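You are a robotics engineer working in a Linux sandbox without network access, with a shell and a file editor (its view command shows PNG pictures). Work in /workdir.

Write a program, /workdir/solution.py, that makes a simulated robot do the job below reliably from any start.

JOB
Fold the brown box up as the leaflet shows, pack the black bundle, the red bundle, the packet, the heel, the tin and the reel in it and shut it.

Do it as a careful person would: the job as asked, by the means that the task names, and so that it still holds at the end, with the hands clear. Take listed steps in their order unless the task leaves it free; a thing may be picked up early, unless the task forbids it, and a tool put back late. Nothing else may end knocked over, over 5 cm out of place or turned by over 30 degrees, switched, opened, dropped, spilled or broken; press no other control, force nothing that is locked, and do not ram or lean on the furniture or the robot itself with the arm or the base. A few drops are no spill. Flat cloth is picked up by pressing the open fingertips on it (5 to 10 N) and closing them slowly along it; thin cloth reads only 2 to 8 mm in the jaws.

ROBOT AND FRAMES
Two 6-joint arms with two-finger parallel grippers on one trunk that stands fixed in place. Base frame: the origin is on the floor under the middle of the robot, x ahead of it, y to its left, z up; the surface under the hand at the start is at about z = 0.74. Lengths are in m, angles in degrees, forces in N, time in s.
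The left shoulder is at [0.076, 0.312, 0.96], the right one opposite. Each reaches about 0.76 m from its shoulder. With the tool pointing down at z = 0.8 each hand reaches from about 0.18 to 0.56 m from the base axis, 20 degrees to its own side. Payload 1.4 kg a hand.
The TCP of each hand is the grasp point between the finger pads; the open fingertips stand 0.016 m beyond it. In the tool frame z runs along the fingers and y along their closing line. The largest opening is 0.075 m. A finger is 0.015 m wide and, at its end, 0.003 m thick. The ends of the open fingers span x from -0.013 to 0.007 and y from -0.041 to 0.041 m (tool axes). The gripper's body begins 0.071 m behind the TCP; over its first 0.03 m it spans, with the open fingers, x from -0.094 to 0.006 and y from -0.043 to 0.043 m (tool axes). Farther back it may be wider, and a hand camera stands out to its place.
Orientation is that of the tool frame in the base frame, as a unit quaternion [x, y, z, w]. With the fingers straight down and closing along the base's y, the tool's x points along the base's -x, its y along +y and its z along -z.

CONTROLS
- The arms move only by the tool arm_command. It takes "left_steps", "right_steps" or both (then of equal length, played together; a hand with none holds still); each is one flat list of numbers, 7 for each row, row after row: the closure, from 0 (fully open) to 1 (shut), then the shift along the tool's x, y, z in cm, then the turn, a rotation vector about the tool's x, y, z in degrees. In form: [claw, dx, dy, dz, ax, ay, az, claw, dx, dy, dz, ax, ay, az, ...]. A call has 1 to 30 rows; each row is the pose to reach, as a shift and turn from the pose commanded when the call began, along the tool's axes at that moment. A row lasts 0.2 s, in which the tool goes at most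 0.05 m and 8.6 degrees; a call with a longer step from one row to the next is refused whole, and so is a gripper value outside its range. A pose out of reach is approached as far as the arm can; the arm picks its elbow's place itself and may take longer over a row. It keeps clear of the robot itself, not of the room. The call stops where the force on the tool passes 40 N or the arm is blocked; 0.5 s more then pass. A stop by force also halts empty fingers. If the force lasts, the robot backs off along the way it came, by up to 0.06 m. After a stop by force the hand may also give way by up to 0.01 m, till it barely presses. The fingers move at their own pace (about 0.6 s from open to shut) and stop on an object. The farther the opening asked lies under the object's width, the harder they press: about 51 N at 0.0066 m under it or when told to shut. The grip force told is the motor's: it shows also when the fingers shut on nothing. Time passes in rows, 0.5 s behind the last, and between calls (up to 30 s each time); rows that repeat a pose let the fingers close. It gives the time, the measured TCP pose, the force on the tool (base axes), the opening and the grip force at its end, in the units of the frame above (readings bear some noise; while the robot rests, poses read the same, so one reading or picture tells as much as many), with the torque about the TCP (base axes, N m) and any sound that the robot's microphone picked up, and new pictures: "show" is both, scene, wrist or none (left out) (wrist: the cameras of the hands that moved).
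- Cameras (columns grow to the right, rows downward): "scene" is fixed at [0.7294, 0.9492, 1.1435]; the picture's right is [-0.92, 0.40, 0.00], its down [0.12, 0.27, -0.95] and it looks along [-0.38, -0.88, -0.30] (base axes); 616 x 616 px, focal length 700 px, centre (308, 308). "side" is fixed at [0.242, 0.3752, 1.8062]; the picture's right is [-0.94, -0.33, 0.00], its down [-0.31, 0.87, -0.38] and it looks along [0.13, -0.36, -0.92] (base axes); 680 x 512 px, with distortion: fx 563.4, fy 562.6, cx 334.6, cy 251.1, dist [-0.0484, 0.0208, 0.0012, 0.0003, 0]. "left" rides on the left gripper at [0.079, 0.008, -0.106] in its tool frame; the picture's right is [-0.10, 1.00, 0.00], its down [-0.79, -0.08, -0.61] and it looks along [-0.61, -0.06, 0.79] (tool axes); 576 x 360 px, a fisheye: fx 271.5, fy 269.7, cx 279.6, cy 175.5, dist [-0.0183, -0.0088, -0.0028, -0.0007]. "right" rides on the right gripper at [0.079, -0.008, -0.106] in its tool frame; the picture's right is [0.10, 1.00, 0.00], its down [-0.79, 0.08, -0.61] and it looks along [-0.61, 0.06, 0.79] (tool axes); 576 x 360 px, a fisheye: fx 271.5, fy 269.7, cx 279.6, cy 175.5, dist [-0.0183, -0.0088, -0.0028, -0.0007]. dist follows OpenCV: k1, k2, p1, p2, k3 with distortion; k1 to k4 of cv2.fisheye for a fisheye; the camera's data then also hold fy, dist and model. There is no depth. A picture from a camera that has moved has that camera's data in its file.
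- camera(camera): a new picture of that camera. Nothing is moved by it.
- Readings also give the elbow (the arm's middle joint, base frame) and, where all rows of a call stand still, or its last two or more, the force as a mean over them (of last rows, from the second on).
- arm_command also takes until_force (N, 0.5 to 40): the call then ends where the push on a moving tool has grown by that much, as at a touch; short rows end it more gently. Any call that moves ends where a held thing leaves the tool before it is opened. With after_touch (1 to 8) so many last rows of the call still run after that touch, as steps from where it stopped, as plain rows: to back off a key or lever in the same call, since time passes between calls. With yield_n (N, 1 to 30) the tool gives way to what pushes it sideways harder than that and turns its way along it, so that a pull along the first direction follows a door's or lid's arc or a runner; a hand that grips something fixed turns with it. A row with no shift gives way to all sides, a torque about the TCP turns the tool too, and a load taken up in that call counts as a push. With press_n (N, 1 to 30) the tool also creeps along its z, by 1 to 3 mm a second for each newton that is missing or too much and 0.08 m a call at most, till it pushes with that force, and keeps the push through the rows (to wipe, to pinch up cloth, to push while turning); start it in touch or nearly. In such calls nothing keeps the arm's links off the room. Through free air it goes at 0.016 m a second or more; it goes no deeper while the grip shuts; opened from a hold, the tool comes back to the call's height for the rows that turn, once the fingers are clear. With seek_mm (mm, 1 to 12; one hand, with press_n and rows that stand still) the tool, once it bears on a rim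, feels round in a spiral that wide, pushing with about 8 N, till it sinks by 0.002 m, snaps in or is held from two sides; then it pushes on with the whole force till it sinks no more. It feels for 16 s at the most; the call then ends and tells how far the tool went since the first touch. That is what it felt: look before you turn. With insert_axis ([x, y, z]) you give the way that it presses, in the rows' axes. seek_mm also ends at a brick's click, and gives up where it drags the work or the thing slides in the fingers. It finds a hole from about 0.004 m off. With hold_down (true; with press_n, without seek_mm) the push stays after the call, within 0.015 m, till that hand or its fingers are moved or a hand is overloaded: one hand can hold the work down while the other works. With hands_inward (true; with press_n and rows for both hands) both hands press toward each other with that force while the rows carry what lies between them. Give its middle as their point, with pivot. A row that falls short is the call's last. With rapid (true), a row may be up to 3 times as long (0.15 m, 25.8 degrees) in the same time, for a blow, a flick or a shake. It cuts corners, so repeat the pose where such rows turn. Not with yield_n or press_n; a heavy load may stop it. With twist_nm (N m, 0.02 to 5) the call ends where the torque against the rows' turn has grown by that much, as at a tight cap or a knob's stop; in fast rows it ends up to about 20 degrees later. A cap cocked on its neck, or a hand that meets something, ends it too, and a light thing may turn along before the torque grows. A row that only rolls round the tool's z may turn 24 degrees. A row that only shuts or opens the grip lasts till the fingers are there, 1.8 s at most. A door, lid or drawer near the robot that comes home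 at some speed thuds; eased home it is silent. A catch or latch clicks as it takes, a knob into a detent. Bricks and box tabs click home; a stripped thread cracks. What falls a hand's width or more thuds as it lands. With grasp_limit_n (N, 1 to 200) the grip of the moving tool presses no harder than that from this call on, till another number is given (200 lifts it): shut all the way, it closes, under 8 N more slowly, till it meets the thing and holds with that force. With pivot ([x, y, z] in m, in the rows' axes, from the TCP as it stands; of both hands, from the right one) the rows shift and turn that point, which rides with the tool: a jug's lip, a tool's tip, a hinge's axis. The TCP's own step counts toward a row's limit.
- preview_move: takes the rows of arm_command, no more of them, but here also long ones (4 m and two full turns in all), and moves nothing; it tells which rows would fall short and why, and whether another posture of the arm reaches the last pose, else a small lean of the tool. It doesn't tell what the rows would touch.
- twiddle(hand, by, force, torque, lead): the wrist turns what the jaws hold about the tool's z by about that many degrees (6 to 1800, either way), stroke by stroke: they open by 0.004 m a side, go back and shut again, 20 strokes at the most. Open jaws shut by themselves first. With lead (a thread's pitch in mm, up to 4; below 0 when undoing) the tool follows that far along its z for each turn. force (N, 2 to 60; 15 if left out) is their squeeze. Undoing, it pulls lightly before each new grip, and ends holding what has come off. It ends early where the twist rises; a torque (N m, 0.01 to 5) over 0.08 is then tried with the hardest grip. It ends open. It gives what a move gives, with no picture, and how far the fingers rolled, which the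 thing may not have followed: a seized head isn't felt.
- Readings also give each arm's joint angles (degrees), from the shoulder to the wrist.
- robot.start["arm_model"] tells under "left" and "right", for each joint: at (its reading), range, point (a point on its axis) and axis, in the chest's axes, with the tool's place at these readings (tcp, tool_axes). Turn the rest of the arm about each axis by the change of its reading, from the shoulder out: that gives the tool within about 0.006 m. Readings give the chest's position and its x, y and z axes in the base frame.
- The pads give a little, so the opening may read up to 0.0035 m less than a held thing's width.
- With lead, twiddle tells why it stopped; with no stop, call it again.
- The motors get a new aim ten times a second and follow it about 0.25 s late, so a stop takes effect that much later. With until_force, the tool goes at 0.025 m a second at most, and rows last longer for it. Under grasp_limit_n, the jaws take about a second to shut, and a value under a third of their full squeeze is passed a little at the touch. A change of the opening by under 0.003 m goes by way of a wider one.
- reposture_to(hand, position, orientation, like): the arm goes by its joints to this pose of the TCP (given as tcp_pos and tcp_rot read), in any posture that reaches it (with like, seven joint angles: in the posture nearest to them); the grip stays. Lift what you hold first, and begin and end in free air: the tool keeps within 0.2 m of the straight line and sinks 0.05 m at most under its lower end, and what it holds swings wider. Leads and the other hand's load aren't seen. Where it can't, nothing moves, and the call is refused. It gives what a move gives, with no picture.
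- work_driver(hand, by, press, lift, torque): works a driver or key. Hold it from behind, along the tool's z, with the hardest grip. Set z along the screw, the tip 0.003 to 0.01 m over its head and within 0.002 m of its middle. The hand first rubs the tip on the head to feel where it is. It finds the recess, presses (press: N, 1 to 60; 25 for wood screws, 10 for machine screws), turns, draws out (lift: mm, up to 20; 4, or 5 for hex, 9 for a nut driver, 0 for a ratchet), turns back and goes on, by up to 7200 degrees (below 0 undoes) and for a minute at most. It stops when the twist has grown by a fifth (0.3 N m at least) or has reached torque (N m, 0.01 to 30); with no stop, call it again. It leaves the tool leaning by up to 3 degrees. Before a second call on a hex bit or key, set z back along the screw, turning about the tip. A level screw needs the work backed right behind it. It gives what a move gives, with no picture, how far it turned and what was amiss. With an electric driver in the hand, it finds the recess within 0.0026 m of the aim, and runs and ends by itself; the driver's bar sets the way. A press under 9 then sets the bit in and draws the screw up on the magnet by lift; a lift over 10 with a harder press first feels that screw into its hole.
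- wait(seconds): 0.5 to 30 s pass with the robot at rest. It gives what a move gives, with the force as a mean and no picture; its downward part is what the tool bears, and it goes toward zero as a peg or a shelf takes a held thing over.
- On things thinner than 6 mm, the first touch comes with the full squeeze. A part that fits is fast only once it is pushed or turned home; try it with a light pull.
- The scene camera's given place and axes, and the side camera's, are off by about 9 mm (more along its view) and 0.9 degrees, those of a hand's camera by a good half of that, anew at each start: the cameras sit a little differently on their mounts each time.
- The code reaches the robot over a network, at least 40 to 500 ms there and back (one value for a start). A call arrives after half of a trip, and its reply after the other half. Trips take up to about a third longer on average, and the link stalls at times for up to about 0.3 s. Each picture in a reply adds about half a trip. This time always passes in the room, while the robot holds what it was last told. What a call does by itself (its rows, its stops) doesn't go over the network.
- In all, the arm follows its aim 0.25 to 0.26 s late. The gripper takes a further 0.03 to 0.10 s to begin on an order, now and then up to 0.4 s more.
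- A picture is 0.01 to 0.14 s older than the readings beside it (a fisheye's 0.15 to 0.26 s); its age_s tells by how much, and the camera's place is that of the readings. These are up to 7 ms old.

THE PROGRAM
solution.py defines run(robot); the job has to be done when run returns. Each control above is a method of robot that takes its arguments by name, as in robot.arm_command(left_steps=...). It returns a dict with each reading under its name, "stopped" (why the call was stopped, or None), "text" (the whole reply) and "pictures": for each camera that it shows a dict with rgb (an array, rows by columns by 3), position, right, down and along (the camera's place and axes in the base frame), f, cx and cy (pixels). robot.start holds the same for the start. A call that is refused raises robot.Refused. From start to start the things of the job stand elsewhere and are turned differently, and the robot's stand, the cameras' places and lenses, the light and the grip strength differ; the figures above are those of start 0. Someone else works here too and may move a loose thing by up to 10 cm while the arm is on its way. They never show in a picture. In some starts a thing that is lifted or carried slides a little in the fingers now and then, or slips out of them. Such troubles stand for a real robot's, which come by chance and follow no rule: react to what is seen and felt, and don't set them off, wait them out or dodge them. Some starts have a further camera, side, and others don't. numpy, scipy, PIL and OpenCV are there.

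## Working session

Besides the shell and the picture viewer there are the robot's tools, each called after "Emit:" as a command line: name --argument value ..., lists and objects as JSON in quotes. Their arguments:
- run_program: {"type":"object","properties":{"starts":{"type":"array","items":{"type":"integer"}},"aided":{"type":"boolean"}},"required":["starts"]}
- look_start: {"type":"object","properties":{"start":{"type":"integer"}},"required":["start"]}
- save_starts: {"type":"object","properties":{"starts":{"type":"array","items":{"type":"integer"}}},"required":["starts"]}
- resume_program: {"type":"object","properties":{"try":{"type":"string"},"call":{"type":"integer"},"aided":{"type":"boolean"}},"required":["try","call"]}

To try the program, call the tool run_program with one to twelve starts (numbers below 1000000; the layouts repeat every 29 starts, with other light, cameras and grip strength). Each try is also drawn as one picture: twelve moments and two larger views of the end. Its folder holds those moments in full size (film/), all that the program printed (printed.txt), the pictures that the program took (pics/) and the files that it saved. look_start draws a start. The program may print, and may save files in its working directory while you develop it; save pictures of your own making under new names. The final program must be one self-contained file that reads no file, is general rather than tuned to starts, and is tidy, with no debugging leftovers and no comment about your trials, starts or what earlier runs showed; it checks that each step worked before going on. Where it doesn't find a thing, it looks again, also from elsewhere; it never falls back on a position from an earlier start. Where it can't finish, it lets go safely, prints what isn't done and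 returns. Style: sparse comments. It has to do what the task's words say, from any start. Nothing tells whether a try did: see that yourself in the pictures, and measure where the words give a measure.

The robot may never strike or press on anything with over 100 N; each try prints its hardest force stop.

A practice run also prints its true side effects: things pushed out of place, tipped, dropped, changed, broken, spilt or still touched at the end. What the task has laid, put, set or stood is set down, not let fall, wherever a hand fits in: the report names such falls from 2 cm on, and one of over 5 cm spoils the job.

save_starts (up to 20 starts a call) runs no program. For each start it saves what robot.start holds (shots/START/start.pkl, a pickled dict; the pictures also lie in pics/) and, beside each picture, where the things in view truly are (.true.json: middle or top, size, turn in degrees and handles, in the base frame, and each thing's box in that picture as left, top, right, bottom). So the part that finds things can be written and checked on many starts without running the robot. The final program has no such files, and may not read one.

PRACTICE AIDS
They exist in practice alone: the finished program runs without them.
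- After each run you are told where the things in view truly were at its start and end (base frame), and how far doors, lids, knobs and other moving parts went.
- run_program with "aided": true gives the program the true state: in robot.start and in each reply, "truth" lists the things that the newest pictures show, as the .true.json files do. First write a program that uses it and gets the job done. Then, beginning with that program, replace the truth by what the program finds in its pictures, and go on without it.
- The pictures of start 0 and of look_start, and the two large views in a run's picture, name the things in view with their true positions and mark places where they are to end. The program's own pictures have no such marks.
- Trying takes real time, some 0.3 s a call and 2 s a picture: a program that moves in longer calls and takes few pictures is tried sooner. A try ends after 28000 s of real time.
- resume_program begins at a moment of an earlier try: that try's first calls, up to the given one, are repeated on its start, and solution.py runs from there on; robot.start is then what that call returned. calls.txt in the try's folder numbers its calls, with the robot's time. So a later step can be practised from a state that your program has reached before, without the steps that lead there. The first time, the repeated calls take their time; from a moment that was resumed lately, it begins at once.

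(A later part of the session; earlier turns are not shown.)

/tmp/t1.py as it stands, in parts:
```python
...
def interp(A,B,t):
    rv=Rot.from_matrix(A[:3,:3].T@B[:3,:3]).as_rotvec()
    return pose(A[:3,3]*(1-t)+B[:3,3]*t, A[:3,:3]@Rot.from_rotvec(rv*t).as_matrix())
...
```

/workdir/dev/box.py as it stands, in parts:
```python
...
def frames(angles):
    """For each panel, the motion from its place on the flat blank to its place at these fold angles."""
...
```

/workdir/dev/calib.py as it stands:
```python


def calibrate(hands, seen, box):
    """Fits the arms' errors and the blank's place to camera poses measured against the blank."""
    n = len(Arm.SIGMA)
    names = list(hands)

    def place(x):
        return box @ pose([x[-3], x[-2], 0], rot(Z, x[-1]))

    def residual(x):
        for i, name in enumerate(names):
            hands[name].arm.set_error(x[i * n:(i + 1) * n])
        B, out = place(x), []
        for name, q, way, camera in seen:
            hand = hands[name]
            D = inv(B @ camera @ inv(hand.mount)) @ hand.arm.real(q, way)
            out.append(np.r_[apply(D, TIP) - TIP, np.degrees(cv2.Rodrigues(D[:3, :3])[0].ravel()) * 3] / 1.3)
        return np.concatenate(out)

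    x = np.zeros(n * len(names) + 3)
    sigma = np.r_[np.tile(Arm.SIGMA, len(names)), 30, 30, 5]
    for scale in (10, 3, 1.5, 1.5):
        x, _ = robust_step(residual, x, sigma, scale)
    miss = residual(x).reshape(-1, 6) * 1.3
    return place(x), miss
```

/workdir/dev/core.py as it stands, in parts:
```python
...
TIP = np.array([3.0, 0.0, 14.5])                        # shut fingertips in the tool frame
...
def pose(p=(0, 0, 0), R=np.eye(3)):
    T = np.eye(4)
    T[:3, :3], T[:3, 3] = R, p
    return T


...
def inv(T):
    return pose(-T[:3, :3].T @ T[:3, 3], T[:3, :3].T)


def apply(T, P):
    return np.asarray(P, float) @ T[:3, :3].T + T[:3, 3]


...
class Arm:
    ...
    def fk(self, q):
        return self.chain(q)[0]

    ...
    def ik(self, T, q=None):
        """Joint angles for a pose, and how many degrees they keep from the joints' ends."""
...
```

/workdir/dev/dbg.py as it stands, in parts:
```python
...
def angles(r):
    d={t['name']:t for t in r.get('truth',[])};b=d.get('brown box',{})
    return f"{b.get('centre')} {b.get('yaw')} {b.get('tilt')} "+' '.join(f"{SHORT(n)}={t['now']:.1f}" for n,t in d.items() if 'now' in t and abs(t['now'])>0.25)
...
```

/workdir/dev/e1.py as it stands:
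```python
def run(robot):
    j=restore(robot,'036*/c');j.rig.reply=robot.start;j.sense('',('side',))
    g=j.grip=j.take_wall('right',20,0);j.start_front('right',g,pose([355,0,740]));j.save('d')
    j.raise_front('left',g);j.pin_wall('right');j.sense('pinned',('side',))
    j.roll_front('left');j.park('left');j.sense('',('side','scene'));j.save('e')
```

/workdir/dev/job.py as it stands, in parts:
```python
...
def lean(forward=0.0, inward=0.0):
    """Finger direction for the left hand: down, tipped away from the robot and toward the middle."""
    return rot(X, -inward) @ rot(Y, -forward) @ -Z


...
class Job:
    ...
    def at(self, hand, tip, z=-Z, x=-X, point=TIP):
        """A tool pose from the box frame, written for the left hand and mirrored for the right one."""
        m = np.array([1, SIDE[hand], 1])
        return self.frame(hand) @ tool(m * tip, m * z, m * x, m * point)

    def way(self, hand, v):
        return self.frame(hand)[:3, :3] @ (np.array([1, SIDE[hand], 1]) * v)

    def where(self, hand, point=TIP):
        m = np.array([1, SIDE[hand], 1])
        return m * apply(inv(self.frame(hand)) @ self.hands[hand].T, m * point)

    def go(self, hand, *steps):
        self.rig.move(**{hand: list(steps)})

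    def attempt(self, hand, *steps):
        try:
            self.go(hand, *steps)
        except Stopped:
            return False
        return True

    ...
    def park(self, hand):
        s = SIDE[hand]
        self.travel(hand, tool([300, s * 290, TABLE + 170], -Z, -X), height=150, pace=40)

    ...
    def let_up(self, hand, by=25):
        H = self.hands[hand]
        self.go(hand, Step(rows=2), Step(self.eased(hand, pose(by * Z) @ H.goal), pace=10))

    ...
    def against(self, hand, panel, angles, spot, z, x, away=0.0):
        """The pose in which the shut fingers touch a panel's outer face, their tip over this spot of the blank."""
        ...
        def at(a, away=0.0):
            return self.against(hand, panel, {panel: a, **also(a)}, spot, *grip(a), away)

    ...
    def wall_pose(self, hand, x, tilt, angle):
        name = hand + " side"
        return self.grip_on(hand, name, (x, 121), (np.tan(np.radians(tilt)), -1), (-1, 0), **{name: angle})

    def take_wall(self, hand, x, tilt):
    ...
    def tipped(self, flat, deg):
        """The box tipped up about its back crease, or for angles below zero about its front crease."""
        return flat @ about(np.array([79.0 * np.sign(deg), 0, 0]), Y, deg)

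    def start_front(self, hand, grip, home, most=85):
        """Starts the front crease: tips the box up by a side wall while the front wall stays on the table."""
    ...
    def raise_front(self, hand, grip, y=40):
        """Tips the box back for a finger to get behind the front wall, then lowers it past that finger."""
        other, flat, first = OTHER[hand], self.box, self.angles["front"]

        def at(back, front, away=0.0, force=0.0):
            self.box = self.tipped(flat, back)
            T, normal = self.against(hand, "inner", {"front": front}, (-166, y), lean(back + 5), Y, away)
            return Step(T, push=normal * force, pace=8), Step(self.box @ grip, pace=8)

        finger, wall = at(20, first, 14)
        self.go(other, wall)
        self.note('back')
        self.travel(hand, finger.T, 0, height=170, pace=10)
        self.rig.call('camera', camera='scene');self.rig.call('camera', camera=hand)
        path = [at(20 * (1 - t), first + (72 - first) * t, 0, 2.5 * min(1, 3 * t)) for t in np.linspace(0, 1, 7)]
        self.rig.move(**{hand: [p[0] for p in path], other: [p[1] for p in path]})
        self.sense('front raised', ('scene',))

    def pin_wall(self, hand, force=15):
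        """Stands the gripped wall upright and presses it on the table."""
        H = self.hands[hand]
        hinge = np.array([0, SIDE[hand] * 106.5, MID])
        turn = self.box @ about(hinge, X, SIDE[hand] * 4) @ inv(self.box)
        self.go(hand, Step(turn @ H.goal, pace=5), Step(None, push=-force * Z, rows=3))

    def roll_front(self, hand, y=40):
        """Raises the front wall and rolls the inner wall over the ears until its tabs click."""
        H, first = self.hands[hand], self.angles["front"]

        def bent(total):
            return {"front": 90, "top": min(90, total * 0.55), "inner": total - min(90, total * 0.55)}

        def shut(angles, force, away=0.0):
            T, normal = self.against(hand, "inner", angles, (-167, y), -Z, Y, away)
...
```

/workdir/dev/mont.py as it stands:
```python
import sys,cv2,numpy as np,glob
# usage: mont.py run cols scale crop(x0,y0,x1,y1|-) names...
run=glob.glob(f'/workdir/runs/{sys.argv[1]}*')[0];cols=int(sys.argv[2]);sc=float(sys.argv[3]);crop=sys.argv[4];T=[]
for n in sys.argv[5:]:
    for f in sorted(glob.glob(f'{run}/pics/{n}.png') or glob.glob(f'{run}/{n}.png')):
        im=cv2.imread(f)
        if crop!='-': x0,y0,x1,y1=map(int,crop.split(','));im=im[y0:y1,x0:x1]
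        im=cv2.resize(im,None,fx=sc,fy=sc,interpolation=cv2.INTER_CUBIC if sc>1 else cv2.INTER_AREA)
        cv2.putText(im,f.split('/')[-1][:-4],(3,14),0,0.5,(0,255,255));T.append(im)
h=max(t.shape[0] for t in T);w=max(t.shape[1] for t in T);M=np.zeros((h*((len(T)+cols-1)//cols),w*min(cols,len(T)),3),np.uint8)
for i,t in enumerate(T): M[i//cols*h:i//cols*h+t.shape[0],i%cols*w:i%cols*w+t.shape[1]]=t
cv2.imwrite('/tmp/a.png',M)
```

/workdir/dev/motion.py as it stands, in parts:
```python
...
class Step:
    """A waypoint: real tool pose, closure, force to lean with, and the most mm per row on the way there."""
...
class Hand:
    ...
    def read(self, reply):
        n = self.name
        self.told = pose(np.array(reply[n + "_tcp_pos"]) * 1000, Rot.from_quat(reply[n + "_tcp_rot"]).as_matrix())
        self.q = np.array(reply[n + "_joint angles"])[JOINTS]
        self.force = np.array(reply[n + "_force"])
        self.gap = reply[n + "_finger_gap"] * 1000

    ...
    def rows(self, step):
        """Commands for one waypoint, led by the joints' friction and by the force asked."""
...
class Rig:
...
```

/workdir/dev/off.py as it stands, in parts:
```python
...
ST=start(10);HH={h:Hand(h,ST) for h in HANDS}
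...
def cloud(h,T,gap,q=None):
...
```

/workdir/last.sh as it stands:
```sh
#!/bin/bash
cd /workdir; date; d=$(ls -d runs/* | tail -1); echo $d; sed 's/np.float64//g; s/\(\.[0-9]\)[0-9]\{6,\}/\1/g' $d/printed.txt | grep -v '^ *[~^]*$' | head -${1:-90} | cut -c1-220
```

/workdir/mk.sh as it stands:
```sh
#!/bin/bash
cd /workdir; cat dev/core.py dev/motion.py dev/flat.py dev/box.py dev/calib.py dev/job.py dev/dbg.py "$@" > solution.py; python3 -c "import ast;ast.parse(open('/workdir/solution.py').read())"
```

```bash
cd /workdir && cat > dev/dry.py <<'EOF'
# exec after off.py: kinematic dry run of Job methods; prints clearances per move
import inspect,copy
class _R:
    class Refused(Exception): pass
    start=ST
def dry(box=None,**angles):
    j=Job(_R());j.box=pose([355,0,740]) if box is None else box
    j.angles.update({k.replace('_',' '):v for k,v in angles.items()});return j
_rows=Hand.rows;LOG={}
def _rows2(self,step):
    A=self.goal;out=_rows(self,step);LOG.setdefault(self.name,[]).append((self.aim.copy(),75*(1-self.claw)));return out
Hand.rows=_rows2
VERB=[1]
def _send(self,rows):
    s=''
    for n in rows[0]:
        H=self.hands[n];H.sent=rows[-1][n][0];H.q=H.aim;H.gap=75*(1-H.claw)
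    if not LOG: return
    best={}
    def low(k,v): best[k]=min(best.get(k,1e9),v)
    for i in range(max(len(v) for v in LOG.values())):
        cl={}
        for n,H in self.hands.items():
            q,gap=LOG[n][min(i,len(LOG[n])-1)] if n in LOG else (H.q,H.gap)
            C,_,room=cloud(n,H.arm.fk(q),gap,q);cl[n]=np.concatenate(list(C.values()))
            if n in LOG:
                m=np.minimum(q-H.arm.low,H.arm.high-q);low(f'{n[0]}room',m.min()+15)
                for k,P in C.items():
                    low(f'{n[0]}{k}-PLATE',np.linalg.norm(np.maximum(np.abs(P-[40,0,830])-[120,420,30],0),axis=1).min()-15)
                    if k not in('tip','finger'): low(f'{n[0]}{k}-table',P[:,2].min()-740-15)
        low('apart',cKDTree(cl['left']).query(cl['right'])[0].min()-15)
    f=[x.function for x in inspect.stack()[2:7] if x.function not in('go','move','attempt','<module>','<listcomp>')]
    bad=' '.join(f'{k}={v+15 if "room" not in k else v-15:.0f}' for k,v in best.items() if v<25)
    if bad or VERB[0]>1: print('  ','<'.join(f),list(LOG),bad)
    LOG.clear()
Rig.send=_send
Job.sense=lambda s,*a,**k:None
Job.note=lambda s,*a,**k:None
Rig.call=lambda s,*a,**k:None
EOF
cat > /tmp/t.py <<'EOF'
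exec(open('/workdir/dev/off.py').read());exec(open('/workdir/dev/dry.py').read())
arm=HH['right'].arm;print(arm.low,arm.high)
for x,tilt in ((8,-10),(14,-5),(0,-5),(20,0)):
  print(x,tilt)
  j=dry(right_side=86);g=inv(j.box)@j.wall_pose('right',x,tilt,86)
  for reach in (400,430,460):
    print('  reach',reach,[ (a,int(arm.ik(j.tipped(pose([reach+79,0,740]),-a)@g)[1])) for a in (30,50,70,80,85,90)])
  for bx in (310,330,350):
    print('  back',bx,[ (a,int(arm.ik(j.tipped(pose([bx,0,740]),a)@g)[1])) for a in (10,15,20,25,30)])
EOF
python3 /tmp/t.py
```

```text
[-148.  -88.   18.  -88.    2. -118.] [173. 118. 175.  88. 178. 118.]
8 -10
  reach 400 [(30, 59), (50, 52), (70, 29), (80, 20), (85, 12), (90, -3)]
  reach 430 [(30, 55), (50, 59), (70, 34), (80, 25), (85, 14), (90, 0)]
  reach 460 [(30, 50), (50, 66), (70, 40), (80, 30), (85, 17), (90, 3)]
  back 310 [(10, 28), (15, 21), (20, 13), (25, 4), (30, -4)]
  back 330 [(10, 25), (15, 16), (20, 8), (25, -1), (30, -13)]
  back 350 [(10, 21), (15, 12), (20, 2), (25, -10), (30, -99)]
14 -5
  reach 400 [(30, 66), (50, 48), (70, 26), (80, 15), (85, 0), (90, -17)]
  reach 430 [(30, 62), (50, 54), (70, 31), (80, 17), (85, 2), (90, -12)]
  reach 460 [(30, 58), (50, 62), (70, 37), (80, 19), (85, 6), (90, -8)]
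  back 310 [(10, 34), (15, 26), (20, 18), (25, 10), (30, 1)]
  back 330 [(10, 31), (15, 22), (20, 14), (25, 5), (30, -5)]
  back 350 [(10, 27), (15, 18), (20, 9), (25, -1), (30, -18)]
0 -5
  reach 400 [(30, 68), (50, 45), (70, 24), (80, 10), (85, -4), (90, -21)]
  reach 430 [(30, 65), (50, 52), (70, 30), (80, 12), (85, -1), (90, -16)]
  reach 460 [(30, 61), (50, 59), (70, 36), (80, 15), (85, 2), (90, -11)]
  back 310 [(10, 36), (15, 28), (20, 20), (25, 12), (30, 4)]
  back 330 [(10, 32), (15, 25), (20, 16), (25, 8), (30, -1)]
  back 350 [(10, 29), (15, 21), (20, 12), (25, 2), (30, -9)]
20 0
  reach 400 [(30, 71), (50, 44), (70, 23), (80, 2), (85, -14), (90, -30)]
  reach 430 [(30, 69), (50, 50), (70, 28), (80, 5), (85, -9), (90, -25)]
  reach 460 [(30, 66), (50, 57), (70, 34), (80, 8), (85, -5), (90, -19)]
  back 310 [(10, 39), (15, 32), (20, 24), (25, 16), (30, 8)]
  back 330 [(10, 36), (15, 29), (20, 20), (25, 12), (30, 2)]
  back 350 [(10, 33), (15, 25), (20, 16), (25, 6), (30, -5)]
```

```bash
cd /workdir && sed -i "s/take_wall('right',20,0)/take_wall('right',2,-10)/; s/pose(\[355,0,740\])/pose([348,0,740])/" dev/e1.py && sed -i 's/at(20, first, 14)/at(17, first, 14)/; s/at(20 \* (1 - t)/at(17 * (1 - t)/' dev/job.py && ./mk.sh dev/e1.py && cat > /tmp/t.py <<'EOF'
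exec(open('/workdir/dev/off.py').read());exec(open('/workdir/dev/dry.py').read())
j=dry(pose([375,0,740]),right_side=63,left_side=72);j.park('left');j.park('right')
g=j.take_wall('right',2,-10);j.start_front('right',g,pose([348,0,740]));j.box=pose([348,0,740]);j.angles['front']=33
j.raise_front('left',g);j.angles['front']=72;j.pin_wall('right');j.roll_front('left');j.park('left')
EOF
python3 /tmp/t.py
```

```text
   travel<park ['left'] lroom=8
 wall grip 0.0 [  2.  113.1  14.4] [   2.  -113.1   14.4]
   start_front ['right'] rcam-table=16
   start_front ['right'] rcam-table=34
   raise_front ['right'] rroom=10
   travel<raise_front ['left'] ltip-PLATE=28 lfinger-PLATE=23
   raise_front ['left', 'right'] ltip-PLATE=38 lfinger-PLATE=36 rroom=10 apart=38
   pin_wall ['right'] apart=27
   roll_front ['left'] apart=29
   roll_front ['left'] apart=25
   roll_front ['left'] apart=15
   roll_front ['left'] apart=25
   roll_front ['left'] apart=15
   roll_front ['left'] apart=14
   roll_front ['left'] apart=11
   roll_front ['left'] apart=8
   roll_front ['left'] apart=3
   roll_front ['left'] apart=3
   roll_front ['left'] apart=3
   roll_front ['left'] apart=3
   let_up<roll_front ['left'] apart=3
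   travel<park ['left'] apart=23
```

```bash
cd /workdir && sed -i 's/y=40)/y=68)/' dev/job.py && ./mk.sh dev/e1.py && python3 /tmp/t.py | tail -12
```

```text
   travel<raise_front ['left'] ltip-PLATE=28 lfinger-PLATE=23
   raise_front ['left', 'right'] ltip-PLATE=38 lfinger-PLATE=36 rroom=10
   roll_front ['left'] apart=37
   roll_front ['left'] apart=24
   roll_front ['left'] apart=24
   roll_front ['left'] apart=26
   roll_front ['left'] apart=25
   roll_front ['left'] apart=17
   roll_front ['left'] apart=17
   roll_front ['left'] apart=17
   roll_front ['left'] apart=17
   let_up<roll_front ['left'] apart=17
```

Emit:
resume_program --try "runs/036_start10" --call 101 --aided true

```text
start 10: the program ran to its end; ended at 272 s after 34 calls; force stops 0; side effects: fb box right side is still touched; picture: runs/039_start10/film.png
truly, at the start (base frame, m): brown box middle [0.392, 0.04, 0.741], turned -90.0 degrees; black bundle middle [0.257, 0.29, 0.75], turned 21.0 degrees; brown box inside top [0.393, 0.04, 0.743], turned -90.0 degrees; red bundle middle [0.434, -0.251, 0.75], turned -116.0 degrees; packet middle [0.478, 0.25, 0.751], turned 163.0 degrees; heel middle [0.68, -0.226, 0.751], turned 73.0 degrees; tin middle [0.585, -0.205, 0.75], turned -2.0 degrees; reel middle [0.565, 0.24, 0.755], turned 147.0 degrees; yellow duster middle [0.373, -0.577, 0.74]; pink sock middle [0.64, -0.682, 0.743]; brown box left front ear middle [0.287, 0.172, 0.741], turned to -0.0 degrees (shut 90.0, open 0.0); brown box left side middle [0.392, 0.171, 0.741], turned to 0.0 degrees (shut 90.0, open 0.0)
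truly, at the end (base frame, m): brown box middle [0.366, -0.01, 0.741], turned -96.0 degrees; black bundle middle [0.257, 0.29, 0.75], turned 21.0 degrees; brown box inside top [0.368, -0.01, 0.743], turned -96.0 degrees; red bundle middle [0.434, -0.251, 0.75], turned -116.0 degrees; packet middle [0.478, 0.25, 0.751], turned 163.0 degrees; heel middle [0.68, -0.226, 0.751], turned 73.0 degrees; tin middle [0.585, -0.205, 0.75], turned -2.0 degrees; reel middle [0.565, 0.24, 0.755], turned 147.0 degrees; brown box right side middle [0.355, -0.116, 0.766], turned to 91.3 degrees (shut 90.0, open 0.0); brown box right back ear middle [0.434, -0.096, 0.765], turned to 87.0 degrees (shut 90.0, open 0.0); brown box right front ear middle [0.282, -0.079, 0.765], turned to 88.3 degrees (shut 90.0, open 0.0); brown box front wall middle [0.272, 0.0, 0.761], turned to 51.9 degrees (shut 90.0, open 0.0); brown box back wall middle [0.469, -0.021, 0.742], turned to 0.4 degrees (shut 90.0, open 0.0); brown box wall top middle [0.256, 0.001, 0.783], turned to 9.5 degrees (shut 90.0, open 0.0); brown box inner wall middle [0.243, 0.003, 0.807], turned to 1.2 degrees (shut 90.0, open 0.0); brown box right lid wing middle [0.558, -0.152, 0.742], turned to 0.1 degrees (shut 90.0, open 0.0)
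truly, parts that move: brown box left front ear turns from 90 (shut) to 0 (open) degrees: -0 at the start, -0 to 98.3 on the way, 91.8 at the end; brown box left side turns from 90 (shut) to 0 (open) degrees: 0 at the start, 0 to 71.4 on the way, 70.4 at the end; brown box right back ear turns from 90 (shut) to 0 (open) degrees: 87.3 at the start, 87 to 87.3 on the way, 87 at the end; brown box back wall turns from 90 (shut) to 0 (open) degrees: 0 at the start, -1.3 to 14 on the way, 0.4 at the end; brown box right side turns from 90 (shut) to 0 (open) degrees: 63.2 at the start, 61.7 to 91.3 on the way, 91.3 at the end; brown box lid turns from 90 (shut) to 0 (open) degrees: 0 at the start, 0 to 0 on the way, 0 at the end; brown box left back ear turns from 90 (shut) to 0 (open) degrees: 78.7 at the start, 78.7 to 78.7 on the way, 78.7 at the end; brown box right lid wing turns from 90 (shut) to 0 (open) degrees: 0.1 at the start, 0.1 to 0.1 on the way, 0.1 at the end
ear=77.8 fwall=32.2 walltop=1.3 innerwall=1.4
== saved d at call 107
#108 back [0.357, -0.002, 0.765] -90.0 16 Rside=83.7 Rbear=87.1 Rfear=77.8 bwall=14.0 fwall=32.1 walltop=1.3 innerwall=1.4
#113 front raised [0.356, -0.009, 0.743] -93.0 1 Rside=86.4 innerwall=3.3 Lfear=80.1 walltop=4.0 Rbear=87.1 Rfear=86.8 fwall=67.0 Lside=69.9
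#115 pinned [0.357, -0.011, 0.741] -93.0 0 Rside=90.9 innerwall=3.4 Lfear=80.0 walltop=4.0 Rbear=87.1 Rfear=88.7 fwall=66.7 Lside=69.9
#116 front up [0.357, -0.011, 0.741] -93.0 0 Rside=91.0 innerwall=5.0 Lfear=88.2 walltop=5.8 Rbear=87.0 Rfear=89.5 fwall=86.5 Lside=69.9
#117 35 [0.357, -0.011, 0.741] -93.0 0 Rside=91.0 innerwall=9.4 Lfear=93.7 walltop=12.0 Rbear=87.0 Rfear=90.1 fwall=90.6 Lside=69.9
#120 85 [0.358, -0.01, 0.741] -93.0 0 Rside=91.1 Lfear=95.1 innerwall=5.7 walltop=16.8 Rbear=87.0 fwall=90.8 Rfear=96.6 Lside=70.0
#121 opened [0.365, -0.01, 0.741] -96.0 0 Rside=91.1 Lfear=96.1 walltop=18.0 innerwall=5.7 Rfear=110.3 Rbear=87.0 fwall=91.3 Lside=70.0
#122 105 gap 52.5 [-99.8  74.5  42.7] [-7.6  1.3 10.3] [0.365, -0.01, 0.741] -96.0 0 Rside=91.1 Lfear=94.0 walltop=11.2 fwall=91.2 innerwall=3.8 Rfear=109.1 Rbear=87.0 Lside=70.0
#123 112 gap 41.4 [-90.8  71.2  33.5] [-10.    2.1  10.6] [0.365, -0.01, 0.741] -96.0 0 Rside=91.1 Lfear=94.6 walltop=12.9 fwall=91.3 Rfear=110.0 innerwall=5.0 Rbear=87.0 Lside=70.0
#124 128 gap 35.8 [-89.1  71.   33.1] [-10.9   2.7  13.3] [0.366, -0.01, 0.741] -96.0 0 Rside=91.1 Lfear=96.0 walltop=16.9 fwall=91.3 Rfear=112.0 innerwall=7.8 Rbear=87.0 Lside=70.0
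#125 145 gap 28.9 [-87.3  69.6  30.4] [-11.1   3.1  15.5] [0.366, -0.01, 0.741] -96.0 0 Rside=91.1 Lfear=96.8 walltop=19.5 fwall=91.4 Rfear=111.9 innerwall=7.3 Rbear=87.0 Lside=70.0
#126 162 gap 20.2 [-88.6  70.5  24.6] [-8.  1. 14.] [0.366, -0.01, 0.741] -96.0 0 Rside=91.2 Lfear=97.0 fwall=91.4 walltop=20.7 Rfear=111.7 innerwall=6.2 Rbear=87.0 Lside=70.1
#127 180 gap 7.5 [-82.2  65.2  19.1] [-7.4  3.6 10.4] [0.366, -0.01, 0.741] -96.0 0 Rside=91.2 Lfear=96.6 fwall=91.3 walltop=19.6 innerwall=6.2 Rfear=109.9 Rbear=87.0 Lside=70.1
#130 squeezed 0.0 [0.366, -0.01, 0.741] -96.0 0 Rside=91.2 Lfear=98.3 fwall=91.3 walltop=23.6 Rfear=108.6 innerwall=11.8 Rbear=87.0 Lside=70.2
#132 rolled [0.366, -0.01, 0.741] -96.0 0 Rside=91.3 Lfear=91.8 innerwall=3.8 walltop=13.5 Rbear=87.0 fwall=89.4 Rfear=89.6 Lside=70.4
#135  [0.366, -0.01, 0.741] -96.0 0 Rside=91.3 Rbear=87.0 Rfear=88.3 fwall=51.9 bwall=0.4 walltop=9.5 innerwall=1.2
== saved e at call 135
```

```bash
cd /workdir && ls runs/039_start10/pics; python3 dev/mont.py 039 3 1.6 200,180,500,440 '*_scene'
```

```text
132_scene.json
132_scene.png
133_side.json
133_side.png
143_scene.json
143_scene.png
144_left.json
144_left.png
146_scene.json
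146_scene.png
148_side.json
148_side.png
152_side.json
152_side.png
153_scene.json
153_scene.png
162_side.json
162_side.png
163_scene.json
163_scene.png
167_side.json
167_side.png
168_scene.json
168_scene.png
```

View /tmp/a.png

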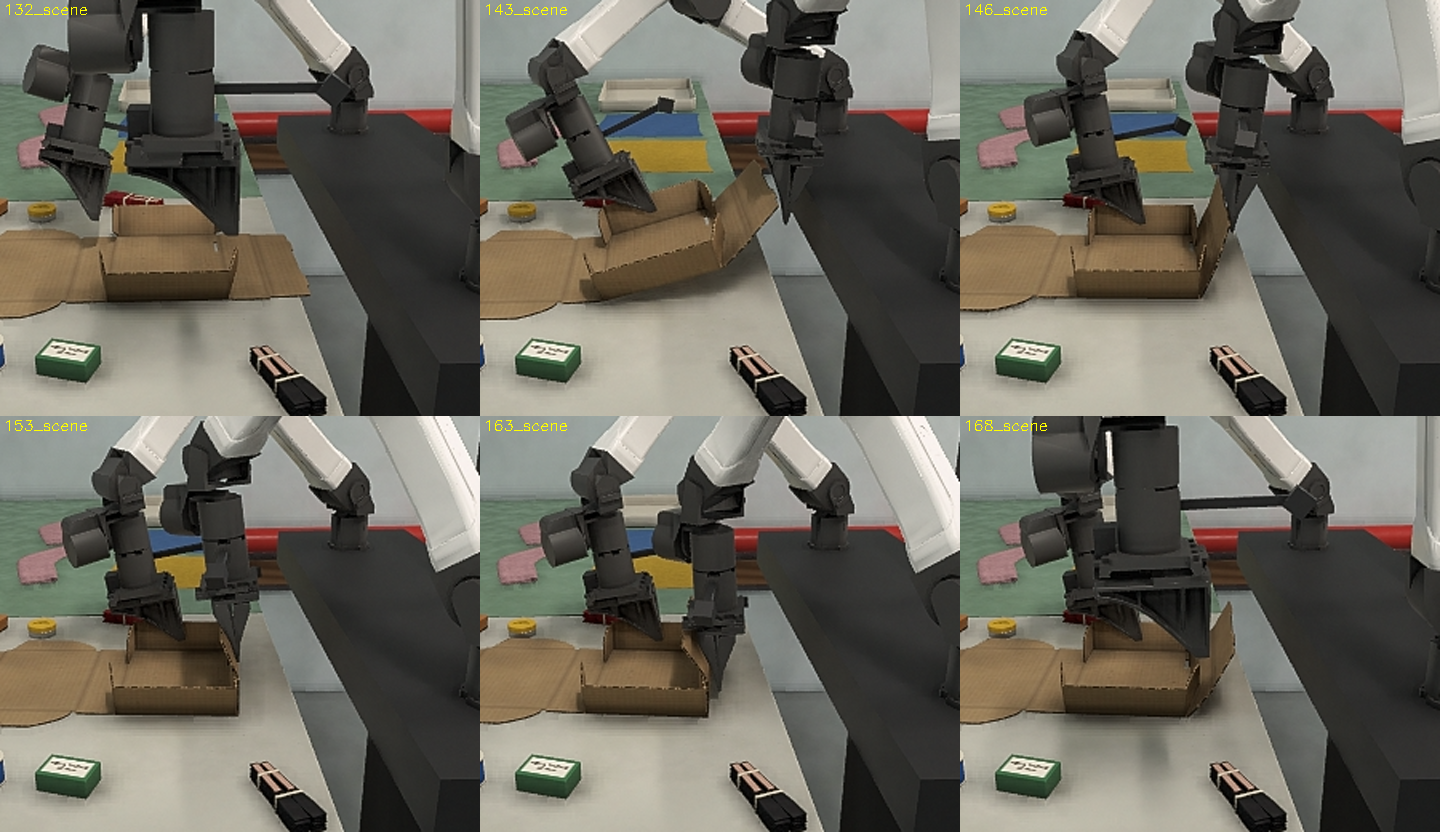

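```bash
cd /workdir && python3 - <<'EOF'
s=open('dev/job.py').read()
a=s.index("    def roll_front(")
s=s[:a]+'''    def roll_front(self, hand, y=15):
        """Rolls the inner wall over the ears with the far finger; the near one backs the front wall at the end."""
        H, first, z = self.hands[hand], self.angles["front"], lean(0, 25)

        def bent(total):
            return frames({"front": 90, "top": min(90, total * 0.55), "inner": total - min(90, total * 0.55)})["inner"]

        def spot(total):
            F = bent(total)
            P = apply(F, [-134.8 - np.interp(total, [0, 40, 90, 180], [32, 34, 36, 34]), y, 0])
            return P - X * np.interp(total, [0, 15, 90, 130, 180], [5, 3, 1.5, 0, 0]), F[:3, 2]

        def step(total, force, slack=10, rows=2):
            P, normal = spot(total)
            gap = max(0, (45 if total < 90 else P[0] + 80.5) + slack)
            T = self.at(hand, P, z, Y, TIP + Y * gap / 2)
            return Step(T, gap, push=self.way(hand, normal * force * [1 if total < 90 else 0.3, 1, 1]), pace=6, rows=rows)

        def reached():
            tip = self.where(hand, TIP + Y * H.gap / 2)
            totals = np.arange(0, 181.0)
            return totals[np.argmin([np.linalg.norm((spot(t)[0] - tip)[::2]) for t in totals])], tip

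        for a in np.linspace(first, 90, 3)[1:]:
            T, normal = self.against(hand, "inner", {"front": a}, (-166, y), z, Y)
            self.go(hand, Step(T, push=normal * 3, pace=6))
        self.go(hand, step(0, 3, rows=6))
        self.note('front up')
        total, force = 0, 5.0
        for _ in range(20):
            aim = min(total + 20, 140)
            self.go(hand, step(aim, force, np.interp(aim, [110, 140], [10, 3])))
            total, tip = reached()
            self.note(f'aim {aim} at {total} f {force:.1f} gap {H.gap:.0f} {tip} {H.force}')
            force = np.clip(force + (aim - total - 4) * 0.15, 3, 16)
            if total > 130:
                break
        self.sense('hooked', ('side', 'scene'))
        for total in (150, 165, 180):
            self.go(hand, step(total, force, -1, 3))
            self.note(f'{total} gap {H.gap:.1f} {reached()} {H.force}')
        self.go(hand, Step(None, 0, push=H.push, rows=3))
        self.sense(f'squeezed {H.gap}', ('side', 'scene'))
        self.go(hand, Step(None, 30, rows=3))
        self.let_up(hand, 60)
        self.sense('rolled')
'''
s=s.replace("def raise_front(self, hand, grip, y=68)","def raise_front(self, hand, grip, y=15)").replace("lean(back + 5), Y, away","lean(back + 5, 25), Y, away").replace("def pin_wall(self, hand, force=15)","def pin_wall(self, hand, force=22)")
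open('dev/job.py','w').write(s)
EOF
./mk.sh dev/e1.py && python3 /tmp/t.py | tail -32
```

```text
   travel<park ['left'] lroom=8
 wall grip 0.0 [  2.  113.1  14.4] [   2.  -113.1   14.4]
   start_front ['right'] rcam-table=16
   start_front ['right'] rcam-table=34
   raise_front ['right'] rroom=10
   travel<raise_front ['left'] ltip-PLATE=24 lfinger-PLATE=18 lcam-PLATE=38
   raise_front ['left', 'right'] ltip-PLATE=35 lfinger-PLATE=31 lbody-PLATE=39 rroom=10
   roll_front ['left'] lfinger-PLATE=34
```

Emit:
resume_program --try "runs/036_start10" --call 101 --aided true

```text
start 10: the program crashed; ended at 269 s after 32 calls; force stops 0; side effects: fb box front is still touched; fb box inner is still touched; fb box right side is still touched; picture: runs/040_start10/film.png
truly, at the start (base frame, m): brown box middle [0.392, 0.04, 0.741], turned -90.0 degrees; black bundle middle [0.257, 0.29, 0.75], turned 21.0 degrees; brown box inside top [0.393, 0.04, 0.743], turned -90.0 degrees; red bundle middle [0.434, -0.251, 0.75], turned -116.0 degrees; packet middle [0.478, 0.25, 0.751], turned 163.0 degrees; heel middle [0.68, -0.226, 0.751], turned 73.0 degrees; tin middle [0.585, -0.205, 0.75], turned -2.0 degrees; reel middle [0.565, 0.24, 0.755], turned 147.0 degrees; yellow duster middle [0.373, -0.577, 0.74]; pink sock middle [0.64, -0.682, 0.743]; brown box left front ear middle [0.287, 0.172, 0.741], turned to -0.0 degrees (shut 90.0, open 0.0); brown box left side middle [0.392, 0.171, 0.741], turned to 0.0 degrees (shut 90.0, open 0.0)
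truly, at the end (base frame, m): brown box middle [0.355, -0.012, 0.742], turned -93.0 degrees; black bundle middle [0.257, 0.29, 0.75], turned 21.0 degrees; brown box inside top [0.357, -0.012, 0.743], turned -93.0 degrees; red bundle middle [0.434, -0.251, 0.75], turned -116.0 degrees; packet middle [0.478, 0.25, 0.751], turned 163.0 degrees; heel middle [0.68, -0.226, 0.751], turned 73.0 degrees; tin middle [0.585, -0.205, 0.75], turned -2.0 degrees; reel middle [0.565, 0.24, 0.755], turned 147.0 degrees; brown box right side middle [0.349, -0.117, 0.767], turned to 91.4 degrees (shut 90.0, open 0.0); brown box inner wall middle [0.283, -0.008, 0.77], turned to 109.0 degrees (shut 90.0, open 0.0); brown box front wall middle [0.276, -0.007, 0.767], turned to 89.9 degrees (shut 90.0, open 0.0); brown box wall top middle [0.279, -0.008, 0.793], turned to 69.5 degrees (shut 90.0, open 0.0); brown box left front ear middle [0.284, 0.07, 0.768], turned to 89.6 degrees (shut 90.0, open 0.0); brown box right back ear middle [0.428, -0.094, 0.765], turned to 87.0 degrees (shut 90.0, open 0.0); brown box right front ear middle [0.275, -0.084, 0.766], turned to 89.6 degrees (shut 90.0, open 0.0); brown box left side middle [0.361, 0.095, 0.767], turned to 88.3 degrees (shut 90.0, open 0.0)
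truly, parts that move: brown box left front ear turns from 90 (shut) to 0 (open) degrees: -0 at the start, -0 to 113 on the way, 89.6 at the end; brown box left side turns from 90 (shut) to 0 (open) degrees: 0 at the start, 0 to 91.7 on the way, 88.3 at the end; brown box right back ear turns from 90 (shut) to 0 (open) degrees: 87.3 at the start, 87 to 87.3 on the way, 87 at the end; brown box back wall turns from 90 (shut) to 0 (open) degrees: 0 at the start, -1.4 to 12.7 on the way, 0.3 at the end; brown box right side turns from 90 (shut) to 0 (open) degrees: 63.2 at the start, 62 to 91.4 on the way, 91.4 at the end; brown box lid turns from 90 (shut) to 0 (open) degrees: 0 at the start, 0 to 0 on the way, 0 at the end; brown box left back ear turns from 90 (shut) to 0 (open) degrees: 78.7 at the start, 78.7 to 78.7 on the way, 78.7 at the end; brown box right lid wing turns from 90 (shut) to 0 (open) degrees: 0.1 at the start, 0.1 to 0.1 on the way, 0.1 at the end
] [0.357, -0.011, 0.741] -94.0 0 Rside=91.2 walltop=91.0 innerwall=11.5 fwall=90.6 Rbear=87.1 Lfear=103.2 Rfear=90.2 Lside=91.6
#125 aim 128.0 at 111.0 f 4.7 gap 42 [-45.7   7.6  44.1] [-2.2  3.  18.7] [0.357, -0.011, 0.741] -94.0 0 Rside=91.2 walltop=90.1 innerwall=14.9 fwall=90.6 Rbear=87.1 Lfear=102.4 Rfear=90.1 Lside=91.7
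#126 aim 131.0 at 114.0 f 6.6 gap 40 [-44.3   6.2  41.6] [-1.4  3.1 17.7] [0.357, -0.011, 0.741] -94.0 0 Rside=91.2 walltop=88.8 innerwall=19.8 fwall=90.6 Rbear=87.1 Lfear=101.2 Rfear=90.1 Lside=91.7
#127 aim 134.0 at 125.0 f 8.6 gap 39 [-44.7   4.5  34.8] [ 0.8  1.6 13.8] [0.357, -0.011, 0.741] -94.0 0 Rside=91.3 walltop=84.0 innerwall=35.6 fwall=90.5 Rbear=87.1 Lfear=99.0 Rfear=90.0 Lside=91.6
#128 aim 140 at 153.0 f 9.3 gap 34 [-51.1  13.2  14.8] [ 2.3 -0.8  4.2] [0.357, -0.011, 0.741] -94.0 0 Rside=91.3 innerwall=47.5 fwall=90.4 walltop=98.2 Lfear=89.9 Rbear=87.1 Rfear=89.9 Lside=90.0
#130 hooked [0.357, -0.011, 0.741] -94.0 0 Rside=91.3 innerwall=47.5 fwall=90.4 walltop=98.2 Lfear=89.9 Rbear=87.1 Rfear=89.9 Lside=90.0
#131 150 gap 25.9 (np.float64(163.0), array([-58.7,  12.2,  14. ])) [1.4 0.4 4.5] [0.357, -0.011, 0.741] -93.0 0 Rside=91.3 innerwall=58.4 fwall=90.3 walltop=98.0 Lfear=89.8 Rbear=87.1 Rfear=89.8 Lside=90.0
#132 165 gap 18.3 (np.float64(171.0), array([-65.1,  11.7,  15.3])) [ 1.8 -0.1  3.1] [0.357, -0.011, 0.741] -94.0 0 Rside=91.4 innerwall=87.1 fwall=89.0 walltop=79.8 Lfear=89.5 Rbear=87.1 Rfear=89.6 Lside=88.6
Traceback (most recent call last):
  File "solution.py", line 904, in run
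    j.roll_front('left');j.park('left');j.sense('',('side','scene'));j.save('e')
    ~~~~~~~~~~~~^^^^^^^^
  File "solution.py", line 828, in roll_front
    self.go(hand, step(total, force, -1, 3))
    ~~~~~~~^^^^^^^^^^^^^^^^^^^^^^^^^^^^^^^^^
  File "solution.py", line 582, in go
    self.rig.move(**{hand: list(steps)})
    ~~~~~~~~~~~~~^^^^^^^^^^^^^^^^^^^^^^^
  File "solution.py", line 378, in move
    self.send(rows[i:i + 30])
    ~~~~~~~~~^^^^^^^^^^^^^^^^
  File "solution.py", line 391, in send
    raise Stopped(str(reply["stopped"] or [l for l in reply["text"].split("\n") if "out of reach" in l]))
<run_path>.Stopped: stopped in row 3 (left hand): the held thing left the tool; the commanded pose is now the measured one
```

```bash
cd /workdir && ./last.sh; python3 dev/mont.py 040 3 1.6 200,180,500,440 '*_scene'
```

```text
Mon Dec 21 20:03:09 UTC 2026
runs/040_start10
#102  [0.375, -0.006, 0.742] -89.0 0 Rbear=87.3 Rside=63.2 Lbear=78.7 Rfear=77.5 Lside=71.4
 wall grip 2.1 [  0.6 115.9  16.1] [   2.  -113.    14.4]
#105 gripped [0.377, -0.007, 0.741] -91.0 0 Rside=84.9 Rbear=87.3 Rfear=77.5
#106 tipped [0.418, -0.009, 0.83] -87.0 85 Rside=89.6 Rbear=87.3 Rfear=88.7 fwall=75.3 walltop=4.0 bwall=-1.4 innerwall=3.4
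#107 down [0.348, -0.003, 0.742] -90.0 0 Rside=85.0 Rbear=87.3 Rfear=78.0 fwall=33.2 walltop=1.4 innerwall=1.4
== saved d at call 107
#108 back [0.36, -0.002, 0.762] -90.0 14 Rside=83.3 Rbear=87.1 Rfear=77.9 bwall=12.7 fwall=33.2 walltop=1.3 innerwall=1.4
#113 front raised [0.356, -0.011, 0.742] -93.0 0 Rside=86.0 innerwall=3.4 walltop=4.0 Rbear=87.1 fwall=64.2 Rfear=86.2 Lfear=78.9 bwall=-0.3
#115 pinned [0.356, -0.011, 0.741] -93.0 0 Rside=90.8 innerwall=3.4 walltop=4.0 Rbear=87.1 fwall=63.9 Rfear=88.5 Lfear=78.7
#118 front up [0.357, -0.011, 0.741] -94.0 0 Rside=91.1 innerwall=4.3 walltop=6.8 Rbear=87.1 fwall=89.2 Rfear=89.6 Lfear=90.0 bwall=0.3
#119 aim 20 at 27.0 f 5.0 gap 55 [-66.4  10.2  86.2] [-4.8  2.8  4.5] [0.357, -0.011, 0.741] -94.0 0 Rside=91.1 innerwall=9.0 walltop=13.0 fwall=90.6 Rbear=87.1 Rfear=90.1 Lfear=94.0 bwall=0.3
#120 aim 47.0 at 39.0 f 3.4 gap 55 [-62.4  10.7  78.2] [-5.2  3.3  6.6] [0.357, -0.011, 0.741] -94.0 0 Rside=91.1 innerwall=11.9 walltop=21.2 fwall=90.7 Rbear=87.1 Rfear=91.8 Lfear=96.7 bwall=0.3
#121 aim 59.0 at 55.0 f 4.0 gap 55 [-56.2  11.9  71.9] [-4.5  1.7  6.8] [0.357, -0.011, 0.741] -94.0 0 Rside=91.2 innerwall=12.0 walltop=40.0 fwall=90.7 Rbear=87.1 Rfear=92.2 Lfear=103.5 bwall=0.3
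#122 aim 75.0 at 77.0 f 4.0 gap 55 [-50.9  11.6  61.2] [-3.9  2.3  7.9] [0.357, -0.011, 0.741] -94.0 0 Rside=91.2 walltop=64.6 innerwall=12.0 fwall=90.7 Rbear=87.1 Rfear=92.2 Lfear=113.0 Lside=80.0
#123 aim 97.0 at 103.0 f 3.1 gap 51 [-50.6  11.8  48.8] [-1.8  1.  10.3] [0.357, -0.011, 0.741] -94.0 0 Rside=91.2 walltop=89.5 innerwall=11.0 fwall=90.6 Rbear=87.1 Lfear=105.4 Rfear=91.6 Lside=91.6
#124 aim 123.0 at 108.0 f 3.0 gap 44 [-50.3  11.   46.5] [-3.5  4.5 18.7] [0.357, -0.011, 0.741] -94.0 0 Rside=91.2 walltop=91.0 innerwall=11.5 fwall=90.6 Rbear=87.1 Lfear=103.2 Rfear=90.2 Lside=91.6
#125 aim 128.0 at 111.0 f 4.7 gap 42 [-45.7   7.6  44.1] [-2.2  3.  18.7] [0.357, -0.011, 0.741] -94.0 0 Rside=91.2 walltop=90.1 innerwall=14.9 fwall=90.6 Rbear=87.1 Lfear=102.4 Rfear=90.1 Lside=91.7
#126 aim 131.0 at 114.0 f 6.6 gap 40 [-44.3   6.2  41.6] [-1.4  3.1 17.7] [0.357, -0.011, 0.741] -94.0 0 Rside=91.2 walltop=88.8 innerwall=19.8 fwall=90.6 Rbear=87.1 Lfear=101.2 Rfear=90.1 Lside=91.7
#127 aim 134.0 at 125.0 f 8.6 gap 39 [-44.7   4.5  34.8] [ 0.8  1.6 13.8] [0.357, -0.011, 0.741] -94.0 0 Rside=91.3 walltop=84.0 innerwall=35.6 fwall=90.5 Rbear=87.1 Lfear=99.0 Rfear=90.0 Lside=91.6
#128 aim 140 at 153.0 f 9.3 gap 34 [-51.1  13.2  14.8] [ 2.3 -0.8  4.2] [0.357, -0.011, 0.741] -94.0 0 Rside=91.3 innerwall=47.5 fwall=90.4 walltop=98.2 Lfear=89.9 Rbear=87.1 Rfear=89.9 Lside=90.0
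#130 hooked [0.357, -0.011, 0.741] -94.0 0 Rside=91.3 innerwall=47.5 fwall=90.4 walltop=98.2 Lfear=89.9 Rbear=87.1 Rfear=89.9 Lside=90.0
#131 150 gap 25.9 ((163.0), array([-58.7,  12.2,  14. ])) [1.4 0.4 4.5] [0.357, -0.011, 0.741] -93.0 0 Rside=91.3 innerwall=58.4 fwall=90.3 walltop=98.0 Lfear=89.8 Rbear=87.1 Rfear=89.8 Lside=90.0
#132 165 gap 18.3 ((171.0), array([-65.1,  11.7,  15.3])) [ 1.8 -0.1  3.1] [0.357, -0.011, 0.741] -94.0 0 Rside=91.4 innerwall=87.1 fwall=89.0 walltop=79.8 Lfear=89.5 Rbear=87.1 Rfear=89.6 Lside=88.6
Traceback (most recent call last):
  File "solution.py", line 904, in run
    j.roll_front('left');j.park('left');j.sense('',('side','scene'));j.save('e')
  File "solution.py", line 828, in roll_front
    self.go(hand, step(total, force, -1, 3))
  File "solution.py", line 582, in go
    self.rig.move(**{hand: list(steps)})
  File "solution.py", line 378, in move
    self.send(rows[i:i + 30])
  File "solution.py", line 391, in send
    raise Stopped(str(reply["stopped"] or [l for l in reply["text"].split("\n") if "out of reach" in l]))
<run_path>.Stopped: stopped in row 3 (left hand): the held thing left the tool; the commanded pose is now the measured one
```

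```bash
cd /workdir && python3 - <<'EOF'
s=open('dev/job.py').read()
a=s.index("        for total in (150, 165, 180):")
s=s[:a]+'''        for total in (150, 165, 180):
            self.attempt(hand, step(total, force, -1, 3))
            self.note(f'{total} gap {H.gap:.1f} {reached()} {H.force}')
        for gap, down in ((8, 4), (6, 8), (3, 12), (0, 16)):
            self.attempt(hand, Step(None, gap, push=-down * Z, rows=3))
            self.note(f'squeezed {gap} {H.gap} {reached()} {H.force}')
        self.sense(f'squeezed {H.gap}', ('side', 'scene'))
        self.attempt(hand, Step(None, 30, rows=3))
        self.let_up(hand, 60)
        self.sense('rolled')
'''
open('dev/job.py','w').write(s)
EOF
./mk.sh dev/e1.py
```

```text
(no output)
```

Emit:
resume_program --try "runs/036_start10" --call 101 --aided true

```text
start 10: the program ran to its end; ended at 285 s after 45 calls; force stops 0; side effects: fb box right side is still touched; picture: runs/041_start10/film.png
truly, at the start (base frame, m): brown box middle [0.392, 0.04, 0.741], turned -90.0 degrees; black bundle middle [0.257, 0.29, 0.75], turned 21.0 degrees; brown box inside top [0.393, 0.04, 0.743], turned -90.0 degrees; red bundle middle [0.434, -0.251, 0.75], turned -116.0 degrees; packet middle [0.478, 0.25, 0.751], turned 163.0 degrees; heel middle [0.68, -0.226, 0.751], turned 73.0 degrees; tin middle [0.585, -0.205, 0.75], turned -2.0 degrees; reel middle [0.565, 0.24, 0.755], turned 147.0 degrees; yellow duster middle [0.373, -0.577, 0.74]; pink sock middle [0.64, -0.682, 0.743]; brown box left front ear middle [0.287, 0.172, 0.741], turned to -0.0 degrees (shut 90.0, open 0.0); brown box left side middle [0.392, 0.171, 0.741], turned to 0.0 degrees (shut 90.0, open 0.0)
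truly, at the end (base frame, m): brown box middle [0.359, -0.01, 0.741], turned -93.0 degrees; black bundle middle [0.257, 0.29, 0.75], turned 21.0 degrees; brown box inside top [0.361, -0.01, 0.743], turned -93.0 degrees; red bundle middle [0.434, -0.251, 0.75], turned -116.0 degrees; packet middle [0.478, 0.25, 0.751], turned 163.0 degrees; heel middle [0.68, -0.226, 0.751], turned 73.0 degrees; tin middle [0.585, -0.205, 0.75], turned -2.0 degrees; reel middle [0.565, 0.24, 0.755], turned 147.0 degrees; brown box right side middle [0.354, -0.116, 0.766], turned to 91.3 degrees (shut 90.0, open 0.0); brown box right back ear middle [0.432, -0.092, 0.765], turned to 87.0 degrees (shut 90.0, open 0.0); brown box right front ear middle [0.279, -0.083, 0.765], turned to 89.6 degrees (shut 90.0, open 0.0); brown box inner wall middle [0.287, -0.007, 0.768], turned to 102.5 degrees (shut 90.0, open 0.0); brown box wall top middle [0.283, -0.006, 0.791], turned to 76.4 degrees (shut 90.0, open 0.0); brown box front wall middle [0.28, -0.006, 0.766], turned to 89.6 degrees (shut 90.0, open 0.0); brown box back wall middle [0.463, -0.015, 0.742], turned to 0.5 degrees (shut 90.0, open 0.0); brown box left front ear middle [0.287, 0.071, 0.767], turned to 89.6 degrees (shut 90.0, open 0.0)
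truly, parts that move: brown box left front ear turns from 90 (shut) to 0 (open) degrees: -0 at the start, -0 to 112.9 on the way, 89.6 at the end; brown box left side turns from 90 (shut) to 0 (open) degrees: 0 at the start, 0 to 91.7 on the way, 88.5 at the end; brown box right back ear turns from 90 (shut) to 0 (open) degrees: 87.3 at the start, 87 to 87.3 on the way, 87 at the end; brown box back wall turns from 90 (shut) to 0 (open) degrees: 0 at the start, -1.3 to 13.5 on the way, 0.5 at the end; brown box right side turns from 90 (shut) to 0 (open) degrees: 63.2 at the start, 61.7 to 91.3 on the way, 91.3 at the end; brown box lid turns from 90 (shut) to 0 (open) degrees: 0 at the start, 0 to 0 on the way, 0 at the end; brown box left back ear turns from 90 (shut) to 0 (open) degrees: 78.7 at the start, 78.7 to 78.7 on the way, 78.7 at the end; brown box right lid wing turns from 90 (shut) to 0 (open) degrees: 0.1 at the start, 0.1 to 0.1 on the way, 0.1 at the end
all=16.6 fwall=90.6 Rbear=87.0 Lfear=103.8 Rfear=90.1 Lside=91.7
#129 aim 139.0 at 126.0 f 12.7 gap 35 [-54.8   9.8  39.6] [-2.1  5.1 26.6] [0.36, -0.01, 0.741] -93.0 0 Rside=91.2 walltop=87.0 innerwall=20.6 fwall=90.6 Lfear=102.6 Rbear=87.0 Rfear=90.1 Lside=91.7
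#130 aim 140 at 165.0 f 14.1 gap 34 [-59.   18.5   6.6] [ 3.9 -1.7  3. ] [0.36, -0.01, 0.741] -93.0 0 Rside=91.2 innerwall=61.1 fwall=89.1 walltop=97.2 Lfear=89.6 Rbear=87.0 Rfear=89.6 Lside=90.0
#132 hooked [0.36, -0.01, 0.741] -93.0 0 Rside=91.2 innerwall=61.1 fwall=89.1 walltop=97.2 Lfear=89.6 Rbear=87.0 Rfear=89.6 Lside=90.0
#133 150 gap 26.5 (np.float64(166.0), array([-59.8,  18. ,   6.7])) [0.7 2.2 2.8] [0.359, -0.01, 0.741] -93.0 0 Rside=91.2 innerwall=63.0 fwall=88.7 walltop=96.3 Lfear=89.5 Rbear=87.0 Rfear=89.6 Lside=90.0
#134 165 gap 18.1 (np.float64(174.0), array([-66.5,  17.2,   7.8])) [ 3.3 -0.9  1.1] [0.359, -0.01, 0.741] -93.0 0 Rside=91.3 innerwall=92.8 fwall=88.9 walltop=76.5 Lfear=89.5 Rbear=87.0 Rfear=89.6 Lside=88.4
#135 180 gap 9.3 (np.float64(180.0), array([-74.5,  16.9,   7.3])) [ 4.8  0.4 -0.9] [0.359, -0.01, 0.741] -93.0 0 Rside=91.3 fwall=89.9 innerwall=107.1 walltop=73.1 Lfear=89.6 Rbear=87.0 Rfear=89.6 Lside=88.5
#136 squeezed 8 8.6 (np.float64(180.0), array([-74.9,  17.6,   7.2])) [ 2.1 -1.  -0.5] [0.359, -0.01, 0.741] -93.0 0 Rside=91.3 fwall=90.0 innerwall=107.5 walltop=72.7 Lfear=89.6 Rbear=87.0 Rfear=89.6 Lside=88.5
#137 squeezed 6 8.6 (np.float64(180.0), array([-74.9,  18.6,   6.5])) [-0.1 -0.7 -0.6] [0.359, -0.01, 0.741] -93.0 0 Rside=91.3 fwall=90.0 innerwall=107.5 walltop=72.7 Lfear=89.6 Rbear=87.0 Rfear=89.6 Lside=88.5
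#138 squeezed 3 8.6 (np.float64(180.0), array([-75.5,  18.7,   6.5])) [ 1.5 -0.2  2.1] [0.359, -0.01, 0.741] -93.0 0 Rside=91.3 fwall=90.0 innerwall=107.5 walltop=72.7 Lfear=89.6 Rbear=87.0 Rfear=89.6 Lside=88.5
#139 squeezed 0 8.6 (np.float64(180.0), array([-76.8,  19.2,   5.7])) [ 0.6 -0.3  6.4] [0.359, -0.01, 0.741] -93.0 0 Rside=91.3 fwall=90.0 innerwall=107.5 walltop=72.7 Lfear=89.6 Rbear=87.0 Rfear=89.6 Lside=88.5
#141 squeezed 8.6 [0.359, -0.01, 0.741] -93.0 0 Rside=91.3 fwall=90.0 innerwall=107.5 walltop=72.7 Lfear=89.6 Rbear=87.0 Rfear=89.6 Lside=88.5
#143 rolled [0.359, -0.01, 0.741] -93.0 0 Rside=91.3 walltop=75.5 innerwall=103.4 fwall=89.6 Rbear=87.0 Lfear=89.6 Rfear=89.6 Lside=88.5
#146  [0.359, -0.01, 0.741] -93.0 0 Rside=91.3 Rbear=87.0 Rfear=89.6 innerwall=102.5 walltop=76.4 fwall=89.6 bwall=0.5 Lfear=89.6
== saved e at call 146
```

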